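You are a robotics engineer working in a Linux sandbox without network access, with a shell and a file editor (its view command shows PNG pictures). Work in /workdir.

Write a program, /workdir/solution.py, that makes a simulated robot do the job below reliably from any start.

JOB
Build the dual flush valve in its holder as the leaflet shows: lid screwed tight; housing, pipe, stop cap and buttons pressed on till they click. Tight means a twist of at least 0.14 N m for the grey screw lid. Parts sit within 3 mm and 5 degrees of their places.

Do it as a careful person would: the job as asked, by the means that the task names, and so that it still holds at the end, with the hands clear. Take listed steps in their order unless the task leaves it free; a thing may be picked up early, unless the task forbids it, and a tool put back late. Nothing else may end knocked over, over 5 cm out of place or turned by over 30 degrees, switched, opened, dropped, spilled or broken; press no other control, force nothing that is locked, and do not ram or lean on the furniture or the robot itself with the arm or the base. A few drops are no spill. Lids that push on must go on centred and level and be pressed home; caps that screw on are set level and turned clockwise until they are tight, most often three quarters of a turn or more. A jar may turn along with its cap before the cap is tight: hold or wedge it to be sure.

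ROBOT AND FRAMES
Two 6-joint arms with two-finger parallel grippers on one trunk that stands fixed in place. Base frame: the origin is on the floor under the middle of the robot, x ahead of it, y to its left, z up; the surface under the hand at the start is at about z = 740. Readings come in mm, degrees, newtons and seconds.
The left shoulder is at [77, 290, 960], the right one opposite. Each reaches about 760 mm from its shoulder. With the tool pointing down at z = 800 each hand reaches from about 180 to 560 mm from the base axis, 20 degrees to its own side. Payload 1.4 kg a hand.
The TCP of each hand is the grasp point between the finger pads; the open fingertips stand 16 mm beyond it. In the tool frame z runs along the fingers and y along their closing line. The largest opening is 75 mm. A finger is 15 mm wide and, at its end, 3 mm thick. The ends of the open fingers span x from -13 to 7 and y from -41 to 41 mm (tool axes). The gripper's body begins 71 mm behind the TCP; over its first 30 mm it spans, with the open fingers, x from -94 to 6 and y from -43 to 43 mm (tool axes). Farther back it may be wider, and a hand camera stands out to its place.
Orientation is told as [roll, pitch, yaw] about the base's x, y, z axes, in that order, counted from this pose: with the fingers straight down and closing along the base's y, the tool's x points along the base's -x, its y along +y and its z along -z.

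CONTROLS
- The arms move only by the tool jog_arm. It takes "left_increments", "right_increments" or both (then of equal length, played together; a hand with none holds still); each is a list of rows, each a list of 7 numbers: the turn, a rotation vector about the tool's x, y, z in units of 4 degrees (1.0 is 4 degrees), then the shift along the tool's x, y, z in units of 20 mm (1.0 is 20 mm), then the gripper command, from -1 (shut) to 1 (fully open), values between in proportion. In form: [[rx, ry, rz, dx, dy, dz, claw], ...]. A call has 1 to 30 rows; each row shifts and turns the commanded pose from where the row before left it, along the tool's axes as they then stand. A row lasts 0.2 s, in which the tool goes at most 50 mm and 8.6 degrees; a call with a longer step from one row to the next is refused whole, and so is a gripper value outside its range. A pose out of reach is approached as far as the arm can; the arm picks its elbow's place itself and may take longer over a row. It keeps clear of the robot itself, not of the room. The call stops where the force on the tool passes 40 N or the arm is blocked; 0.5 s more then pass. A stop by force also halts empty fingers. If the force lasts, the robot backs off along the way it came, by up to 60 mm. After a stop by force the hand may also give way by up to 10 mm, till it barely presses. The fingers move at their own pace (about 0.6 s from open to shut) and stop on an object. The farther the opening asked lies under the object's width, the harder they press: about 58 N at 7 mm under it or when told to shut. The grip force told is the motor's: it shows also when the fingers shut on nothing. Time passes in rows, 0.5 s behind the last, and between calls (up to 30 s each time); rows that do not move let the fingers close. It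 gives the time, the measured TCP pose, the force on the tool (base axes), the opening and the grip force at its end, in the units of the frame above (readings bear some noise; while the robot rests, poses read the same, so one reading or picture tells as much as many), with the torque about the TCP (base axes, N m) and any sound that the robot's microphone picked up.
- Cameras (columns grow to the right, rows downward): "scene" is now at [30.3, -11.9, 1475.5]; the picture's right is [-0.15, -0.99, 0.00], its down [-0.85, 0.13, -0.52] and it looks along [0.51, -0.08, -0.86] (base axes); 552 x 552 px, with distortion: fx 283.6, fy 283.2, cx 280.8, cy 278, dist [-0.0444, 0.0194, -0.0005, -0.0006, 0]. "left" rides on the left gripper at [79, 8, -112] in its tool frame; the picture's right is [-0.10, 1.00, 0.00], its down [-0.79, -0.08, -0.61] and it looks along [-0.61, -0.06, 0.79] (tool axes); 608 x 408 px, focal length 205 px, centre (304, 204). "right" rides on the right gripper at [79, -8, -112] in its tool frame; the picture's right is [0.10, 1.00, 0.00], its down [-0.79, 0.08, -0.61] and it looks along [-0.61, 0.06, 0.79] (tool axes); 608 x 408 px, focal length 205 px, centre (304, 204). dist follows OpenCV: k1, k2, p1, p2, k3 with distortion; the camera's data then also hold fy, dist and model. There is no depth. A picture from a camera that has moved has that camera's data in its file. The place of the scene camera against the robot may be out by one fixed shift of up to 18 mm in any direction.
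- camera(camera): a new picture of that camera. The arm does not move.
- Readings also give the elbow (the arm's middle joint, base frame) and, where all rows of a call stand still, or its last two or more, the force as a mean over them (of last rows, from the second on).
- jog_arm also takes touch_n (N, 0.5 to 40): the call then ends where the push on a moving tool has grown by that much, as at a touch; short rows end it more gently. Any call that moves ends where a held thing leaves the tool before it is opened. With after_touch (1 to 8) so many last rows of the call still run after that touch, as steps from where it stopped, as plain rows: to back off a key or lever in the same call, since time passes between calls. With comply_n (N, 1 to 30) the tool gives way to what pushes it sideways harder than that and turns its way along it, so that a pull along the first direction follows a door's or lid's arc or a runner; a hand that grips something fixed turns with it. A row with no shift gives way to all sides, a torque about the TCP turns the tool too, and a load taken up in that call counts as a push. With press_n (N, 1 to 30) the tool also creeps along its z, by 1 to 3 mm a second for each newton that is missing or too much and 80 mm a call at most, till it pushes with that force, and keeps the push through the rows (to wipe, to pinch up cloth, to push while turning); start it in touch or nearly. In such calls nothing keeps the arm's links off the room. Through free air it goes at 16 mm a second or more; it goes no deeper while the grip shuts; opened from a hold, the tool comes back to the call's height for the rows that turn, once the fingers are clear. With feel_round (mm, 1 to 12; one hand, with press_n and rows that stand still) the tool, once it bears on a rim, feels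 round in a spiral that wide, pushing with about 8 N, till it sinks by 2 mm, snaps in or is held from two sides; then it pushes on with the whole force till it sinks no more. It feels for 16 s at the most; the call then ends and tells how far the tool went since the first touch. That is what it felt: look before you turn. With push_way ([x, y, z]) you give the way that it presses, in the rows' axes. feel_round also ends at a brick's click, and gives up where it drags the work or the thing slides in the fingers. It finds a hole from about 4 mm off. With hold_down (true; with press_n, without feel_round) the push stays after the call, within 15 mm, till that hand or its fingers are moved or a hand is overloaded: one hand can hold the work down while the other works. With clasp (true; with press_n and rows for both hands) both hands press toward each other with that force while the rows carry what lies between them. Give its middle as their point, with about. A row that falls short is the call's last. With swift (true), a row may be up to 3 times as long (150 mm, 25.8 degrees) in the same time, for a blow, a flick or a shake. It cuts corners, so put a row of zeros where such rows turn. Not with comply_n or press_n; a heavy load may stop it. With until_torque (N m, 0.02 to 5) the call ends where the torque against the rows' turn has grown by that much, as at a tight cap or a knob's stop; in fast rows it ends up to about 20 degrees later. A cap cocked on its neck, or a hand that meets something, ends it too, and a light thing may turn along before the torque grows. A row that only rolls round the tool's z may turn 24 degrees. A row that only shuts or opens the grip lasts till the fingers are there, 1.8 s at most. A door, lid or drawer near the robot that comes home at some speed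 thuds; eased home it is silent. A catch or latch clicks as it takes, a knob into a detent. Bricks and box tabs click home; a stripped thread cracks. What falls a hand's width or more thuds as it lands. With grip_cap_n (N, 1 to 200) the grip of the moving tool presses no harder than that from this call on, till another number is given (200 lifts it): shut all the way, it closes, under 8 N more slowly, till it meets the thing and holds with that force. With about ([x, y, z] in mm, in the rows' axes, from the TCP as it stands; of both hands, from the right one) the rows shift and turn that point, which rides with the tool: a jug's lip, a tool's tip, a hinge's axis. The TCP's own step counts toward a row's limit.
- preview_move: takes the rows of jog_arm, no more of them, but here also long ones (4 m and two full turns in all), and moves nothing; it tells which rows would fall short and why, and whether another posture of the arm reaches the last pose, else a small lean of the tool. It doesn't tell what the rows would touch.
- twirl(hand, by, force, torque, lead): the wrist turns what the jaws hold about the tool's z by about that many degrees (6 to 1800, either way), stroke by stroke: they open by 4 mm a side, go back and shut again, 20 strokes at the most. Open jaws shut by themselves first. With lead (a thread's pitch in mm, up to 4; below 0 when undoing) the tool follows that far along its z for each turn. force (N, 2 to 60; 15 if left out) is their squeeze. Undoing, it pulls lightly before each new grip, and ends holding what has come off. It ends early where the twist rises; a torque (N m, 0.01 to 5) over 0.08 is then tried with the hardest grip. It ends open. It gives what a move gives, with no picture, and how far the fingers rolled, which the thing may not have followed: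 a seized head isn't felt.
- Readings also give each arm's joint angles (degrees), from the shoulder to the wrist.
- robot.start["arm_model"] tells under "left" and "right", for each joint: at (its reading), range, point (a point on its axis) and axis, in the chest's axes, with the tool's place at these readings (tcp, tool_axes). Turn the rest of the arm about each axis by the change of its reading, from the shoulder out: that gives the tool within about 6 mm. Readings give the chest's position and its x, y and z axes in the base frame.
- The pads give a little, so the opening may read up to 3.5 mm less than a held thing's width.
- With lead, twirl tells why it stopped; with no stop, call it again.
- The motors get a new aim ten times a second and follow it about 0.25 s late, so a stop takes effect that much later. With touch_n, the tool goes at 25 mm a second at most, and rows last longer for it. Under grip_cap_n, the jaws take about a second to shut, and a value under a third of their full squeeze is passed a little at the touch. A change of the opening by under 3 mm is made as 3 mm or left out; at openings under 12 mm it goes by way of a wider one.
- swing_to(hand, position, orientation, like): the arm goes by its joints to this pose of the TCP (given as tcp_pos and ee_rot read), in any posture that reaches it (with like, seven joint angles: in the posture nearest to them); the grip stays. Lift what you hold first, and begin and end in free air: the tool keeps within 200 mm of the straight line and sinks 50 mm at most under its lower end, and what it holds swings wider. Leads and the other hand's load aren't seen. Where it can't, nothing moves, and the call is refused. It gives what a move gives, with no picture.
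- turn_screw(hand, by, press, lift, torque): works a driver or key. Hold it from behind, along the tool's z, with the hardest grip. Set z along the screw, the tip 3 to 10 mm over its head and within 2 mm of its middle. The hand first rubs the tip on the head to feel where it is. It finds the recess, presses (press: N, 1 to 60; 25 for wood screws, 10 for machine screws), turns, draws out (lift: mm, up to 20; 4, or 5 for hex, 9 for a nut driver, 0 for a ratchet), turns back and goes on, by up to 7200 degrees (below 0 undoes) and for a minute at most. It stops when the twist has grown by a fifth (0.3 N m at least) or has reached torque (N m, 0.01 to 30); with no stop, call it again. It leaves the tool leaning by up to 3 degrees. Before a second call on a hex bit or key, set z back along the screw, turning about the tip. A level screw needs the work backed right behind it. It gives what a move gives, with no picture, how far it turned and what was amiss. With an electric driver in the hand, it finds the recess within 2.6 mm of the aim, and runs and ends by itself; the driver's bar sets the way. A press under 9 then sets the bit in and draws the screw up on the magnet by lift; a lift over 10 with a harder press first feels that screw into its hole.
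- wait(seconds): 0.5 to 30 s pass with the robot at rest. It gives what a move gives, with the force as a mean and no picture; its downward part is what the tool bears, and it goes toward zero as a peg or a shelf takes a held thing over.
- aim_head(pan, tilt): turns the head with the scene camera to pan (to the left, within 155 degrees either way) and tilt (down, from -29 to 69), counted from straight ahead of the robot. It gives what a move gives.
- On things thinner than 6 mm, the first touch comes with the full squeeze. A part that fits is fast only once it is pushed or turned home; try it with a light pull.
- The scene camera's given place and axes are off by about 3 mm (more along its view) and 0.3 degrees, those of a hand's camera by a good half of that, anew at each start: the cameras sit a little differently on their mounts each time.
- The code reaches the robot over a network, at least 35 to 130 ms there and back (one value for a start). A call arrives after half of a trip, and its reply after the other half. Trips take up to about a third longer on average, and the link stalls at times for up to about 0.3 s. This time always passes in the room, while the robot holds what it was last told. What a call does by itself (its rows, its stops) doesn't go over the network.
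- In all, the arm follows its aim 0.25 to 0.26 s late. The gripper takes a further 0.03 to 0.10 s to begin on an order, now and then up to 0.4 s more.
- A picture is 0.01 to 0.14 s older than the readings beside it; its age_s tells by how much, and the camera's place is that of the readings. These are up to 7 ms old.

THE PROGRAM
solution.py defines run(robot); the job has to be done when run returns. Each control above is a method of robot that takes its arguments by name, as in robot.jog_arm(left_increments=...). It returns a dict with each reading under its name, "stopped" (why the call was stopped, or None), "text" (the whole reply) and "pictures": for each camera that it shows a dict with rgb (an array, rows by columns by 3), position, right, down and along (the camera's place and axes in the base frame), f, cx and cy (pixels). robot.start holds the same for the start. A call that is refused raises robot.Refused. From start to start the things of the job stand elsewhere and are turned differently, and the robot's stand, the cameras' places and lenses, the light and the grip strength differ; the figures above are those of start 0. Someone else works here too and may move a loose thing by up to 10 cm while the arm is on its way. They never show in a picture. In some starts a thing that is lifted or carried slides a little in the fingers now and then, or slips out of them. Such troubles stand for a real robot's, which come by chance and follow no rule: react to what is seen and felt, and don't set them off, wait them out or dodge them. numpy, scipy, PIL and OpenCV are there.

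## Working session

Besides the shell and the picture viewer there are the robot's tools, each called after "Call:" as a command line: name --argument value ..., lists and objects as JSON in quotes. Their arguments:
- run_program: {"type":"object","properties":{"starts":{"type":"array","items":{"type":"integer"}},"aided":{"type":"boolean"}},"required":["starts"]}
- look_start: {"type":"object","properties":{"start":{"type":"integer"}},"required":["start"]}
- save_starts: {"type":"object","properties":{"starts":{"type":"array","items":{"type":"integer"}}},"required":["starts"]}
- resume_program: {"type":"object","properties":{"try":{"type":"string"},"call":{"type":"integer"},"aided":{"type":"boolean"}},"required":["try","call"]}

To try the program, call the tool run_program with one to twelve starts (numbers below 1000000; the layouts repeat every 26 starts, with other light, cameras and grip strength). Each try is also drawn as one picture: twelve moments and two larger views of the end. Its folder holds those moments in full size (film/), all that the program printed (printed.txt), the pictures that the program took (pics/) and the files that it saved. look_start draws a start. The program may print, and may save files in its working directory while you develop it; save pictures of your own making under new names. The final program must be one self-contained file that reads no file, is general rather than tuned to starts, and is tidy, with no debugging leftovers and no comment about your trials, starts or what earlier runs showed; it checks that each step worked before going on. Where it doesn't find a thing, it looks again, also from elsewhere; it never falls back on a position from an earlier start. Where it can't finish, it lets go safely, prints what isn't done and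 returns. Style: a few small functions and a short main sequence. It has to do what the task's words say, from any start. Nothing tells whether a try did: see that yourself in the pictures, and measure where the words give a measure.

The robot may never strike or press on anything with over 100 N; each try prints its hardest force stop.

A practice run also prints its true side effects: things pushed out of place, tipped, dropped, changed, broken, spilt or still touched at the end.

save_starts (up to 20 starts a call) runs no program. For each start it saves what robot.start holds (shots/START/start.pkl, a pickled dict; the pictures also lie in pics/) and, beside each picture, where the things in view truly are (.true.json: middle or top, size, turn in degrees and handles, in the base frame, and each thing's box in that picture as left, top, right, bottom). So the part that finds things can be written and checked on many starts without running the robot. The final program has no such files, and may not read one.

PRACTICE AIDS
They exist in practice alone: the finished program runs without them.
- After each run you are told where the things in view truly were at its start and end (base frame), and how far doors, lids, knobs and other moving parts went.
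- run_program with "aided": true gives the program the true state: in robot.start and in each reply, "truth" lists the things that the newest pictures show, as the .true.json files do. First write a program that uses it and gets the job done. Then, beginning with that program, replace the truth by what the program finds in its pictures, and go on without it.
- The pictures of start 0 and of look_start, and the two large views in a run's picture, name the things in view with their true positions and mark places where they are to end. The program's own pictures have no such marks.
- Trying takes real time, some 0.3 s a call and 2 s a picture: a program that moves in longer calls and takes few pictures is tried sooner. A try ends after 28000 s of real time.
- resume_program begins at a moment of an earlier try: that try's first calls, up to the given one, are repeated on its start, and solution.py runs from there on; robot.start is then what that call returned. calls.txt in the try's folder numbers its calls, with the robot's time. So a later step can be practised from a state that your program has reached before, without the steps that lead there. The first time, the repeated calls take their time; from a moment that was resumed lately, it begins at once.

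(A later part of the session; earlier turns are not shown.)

View /workdir/v/d1.png

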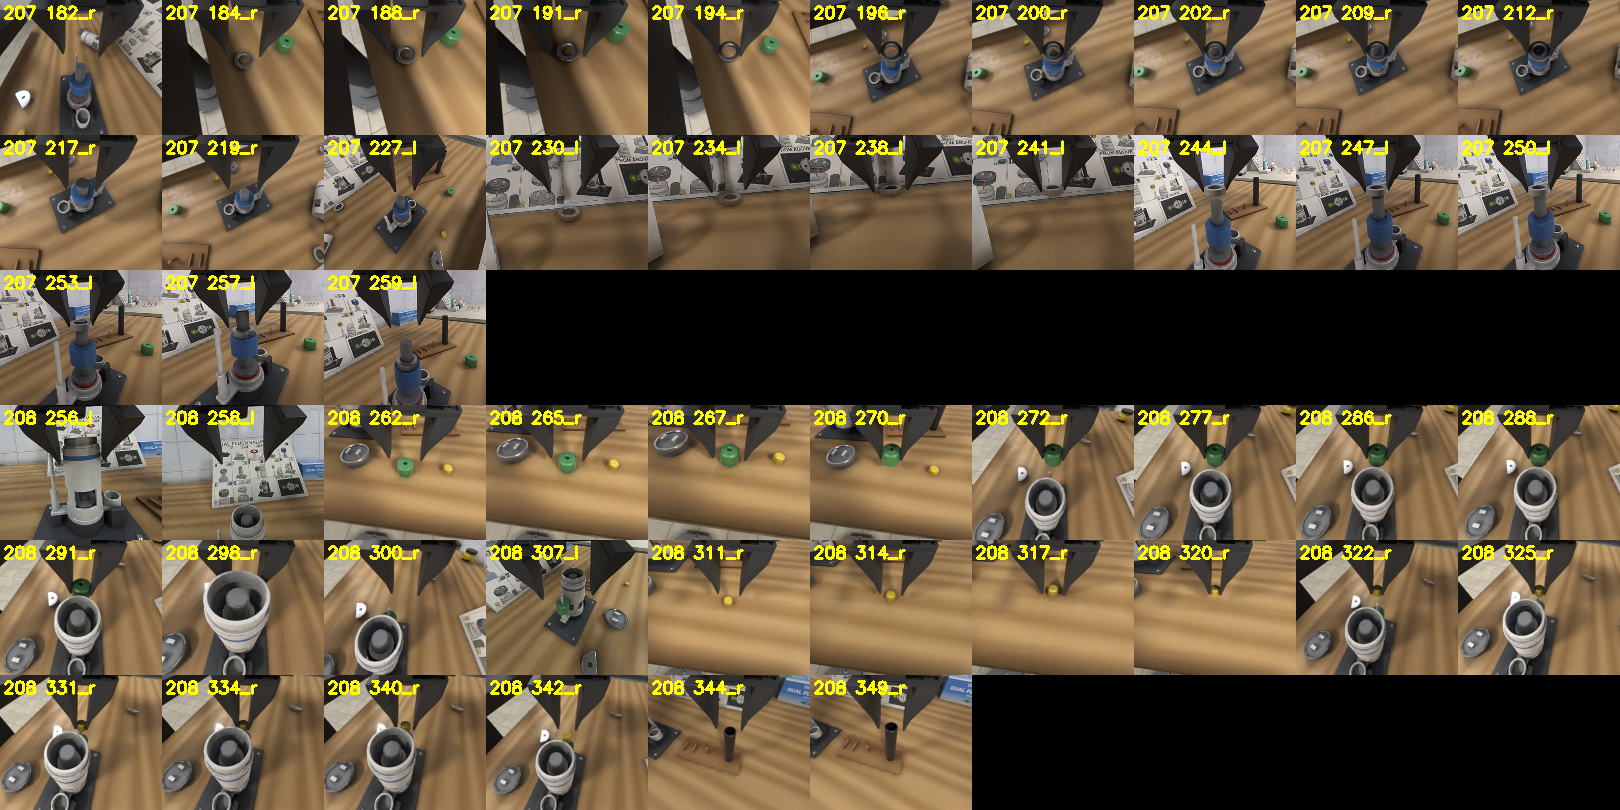

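View /workdir/v/d2.png

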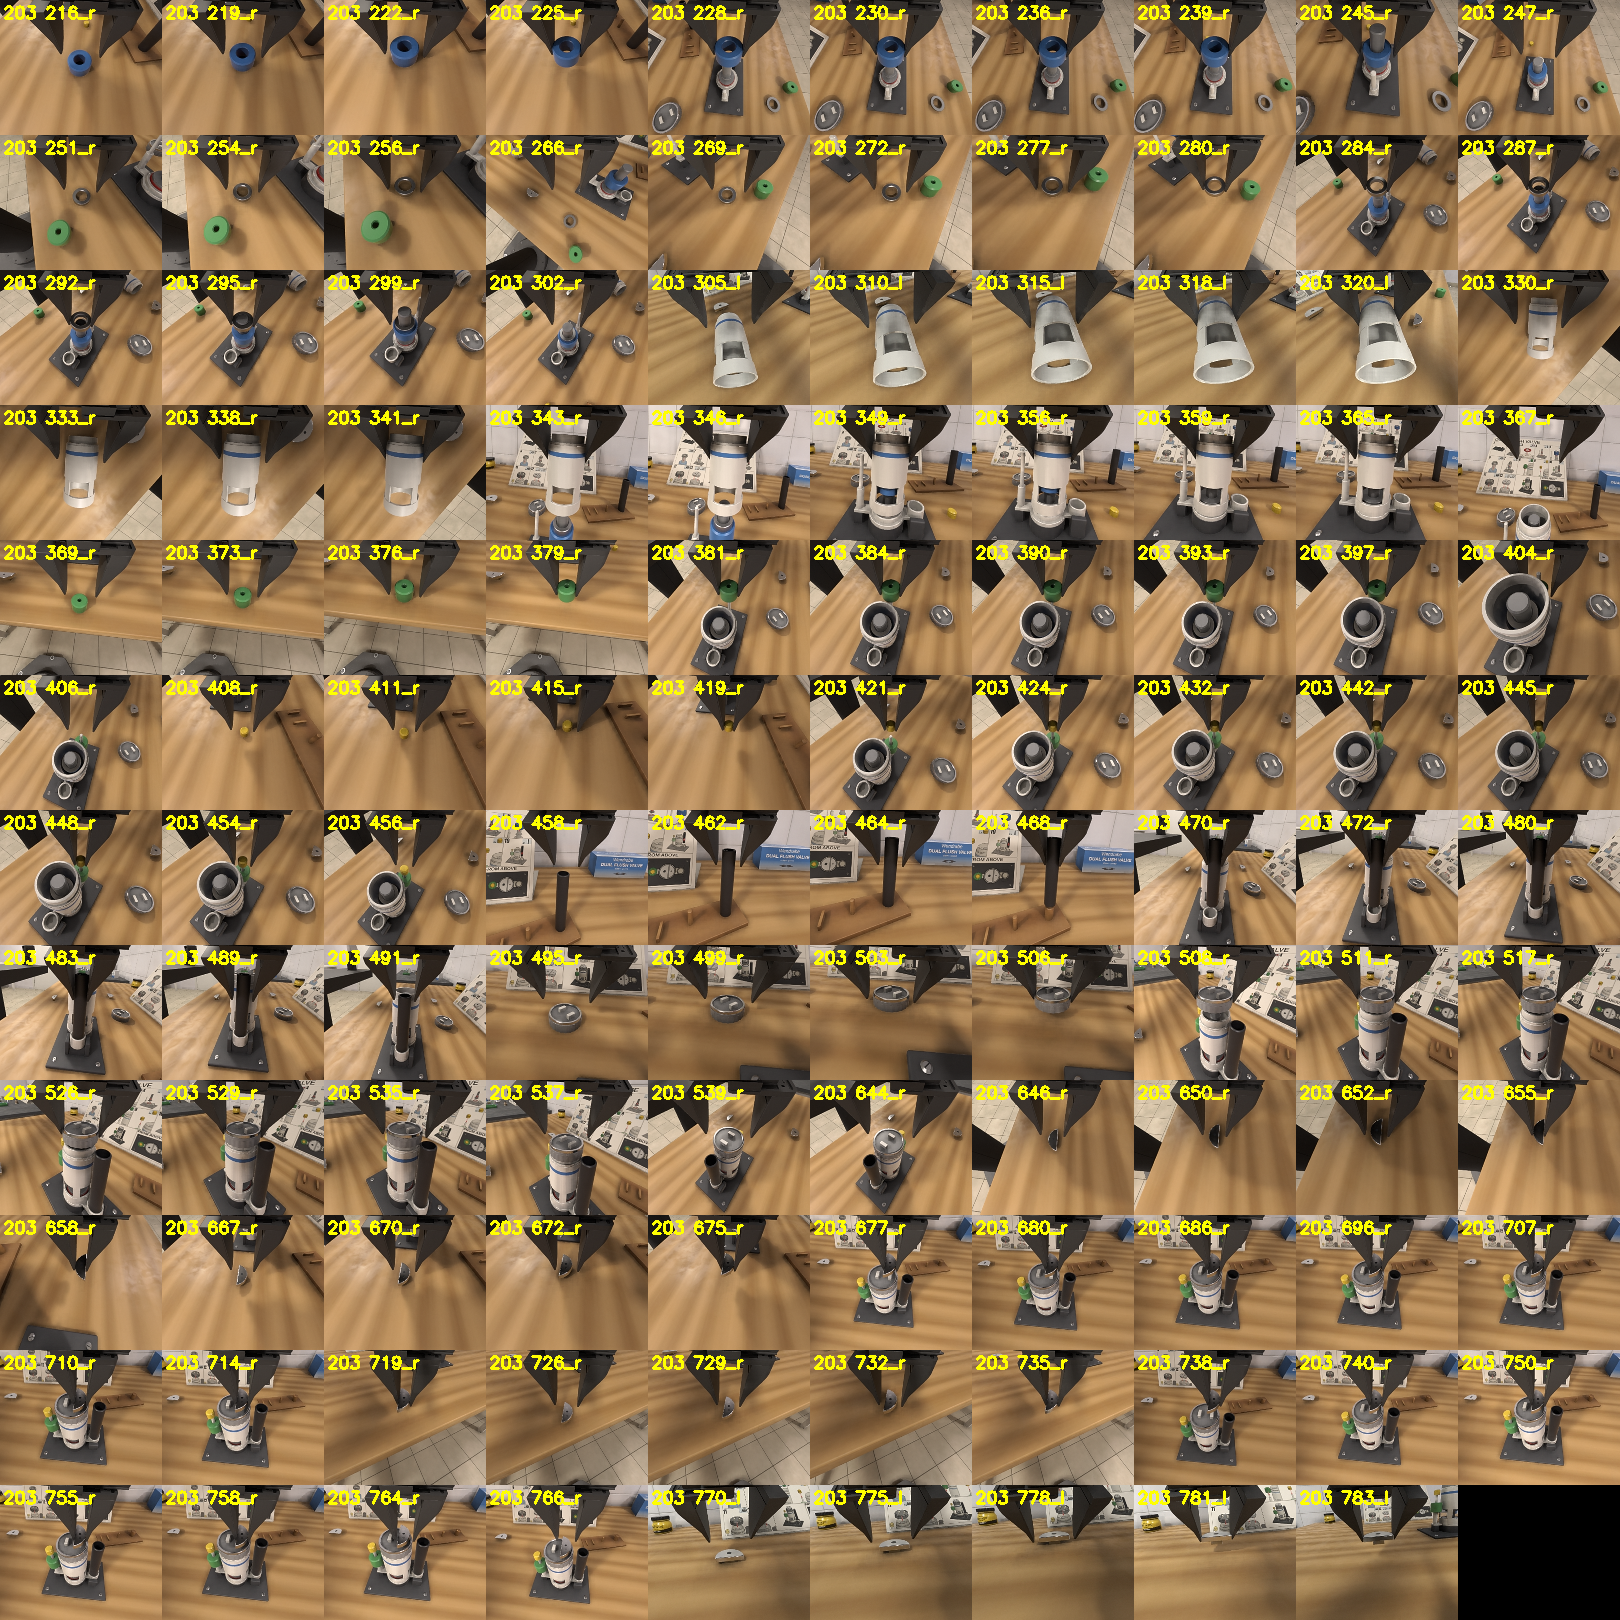

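View /workdir/v/d3.png

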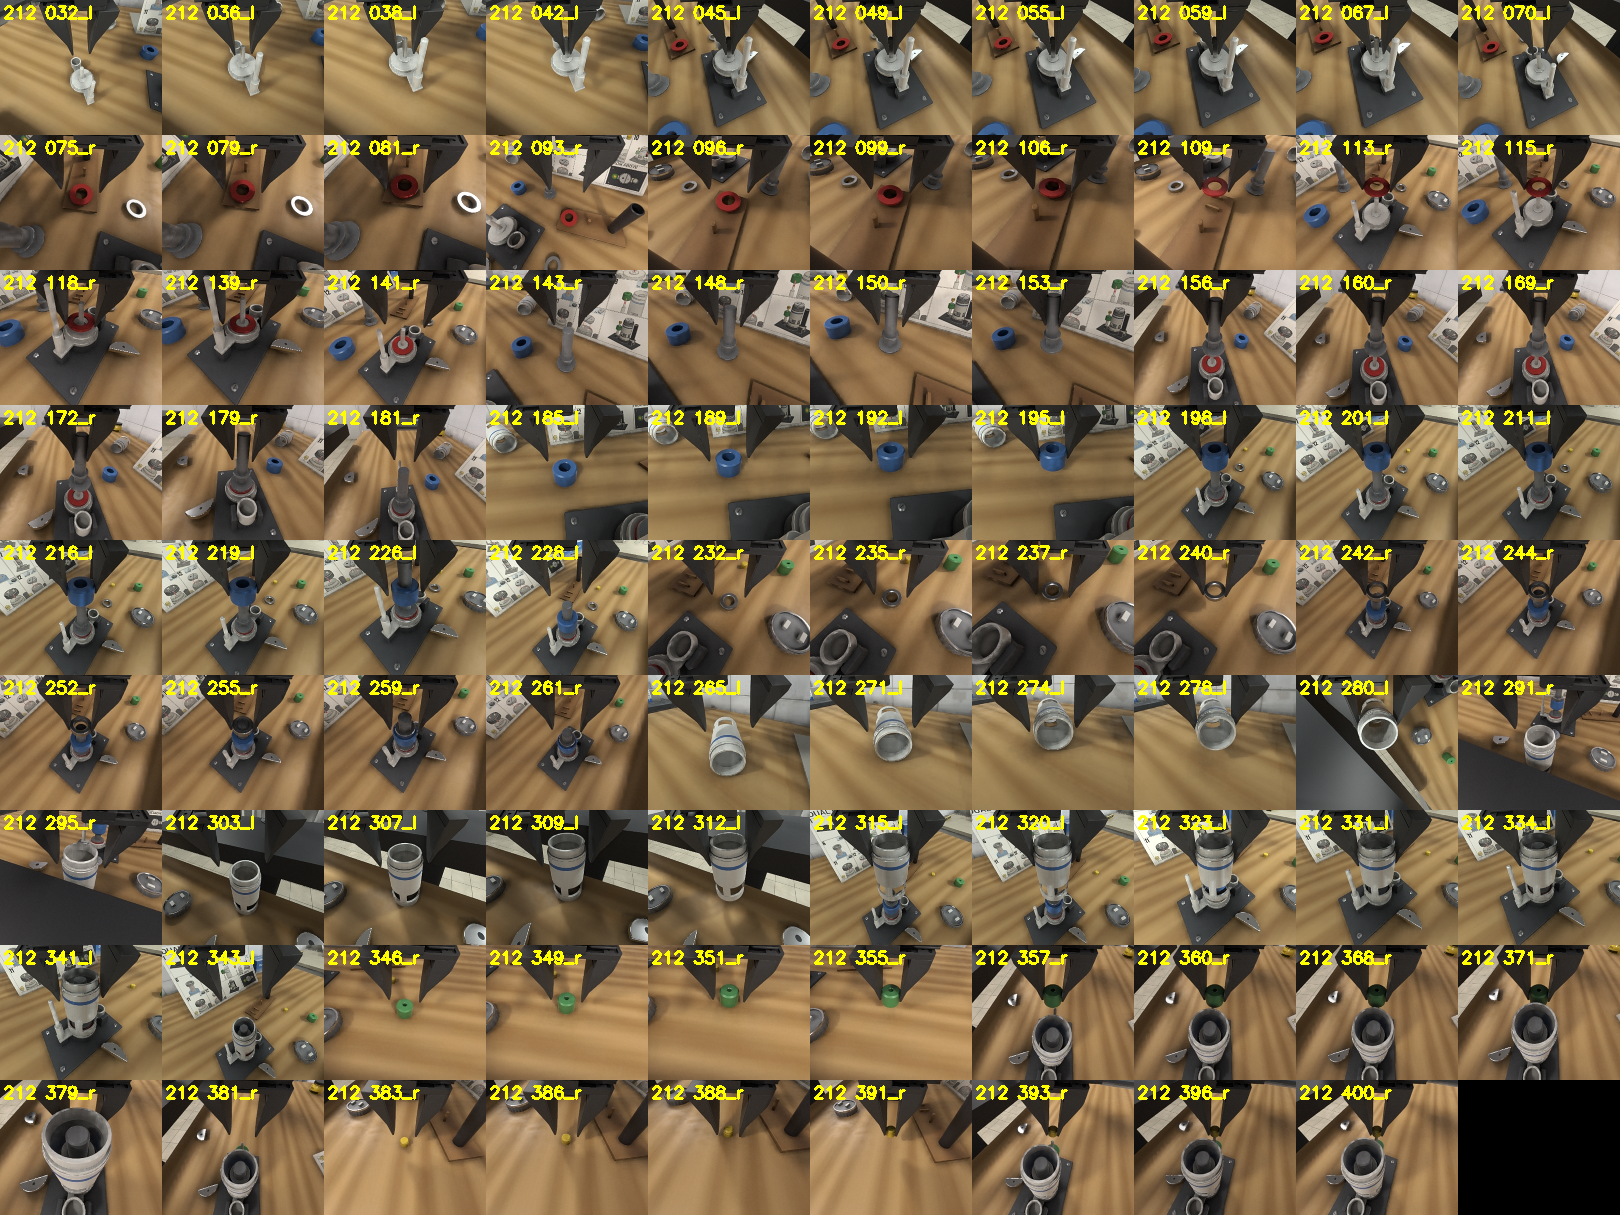

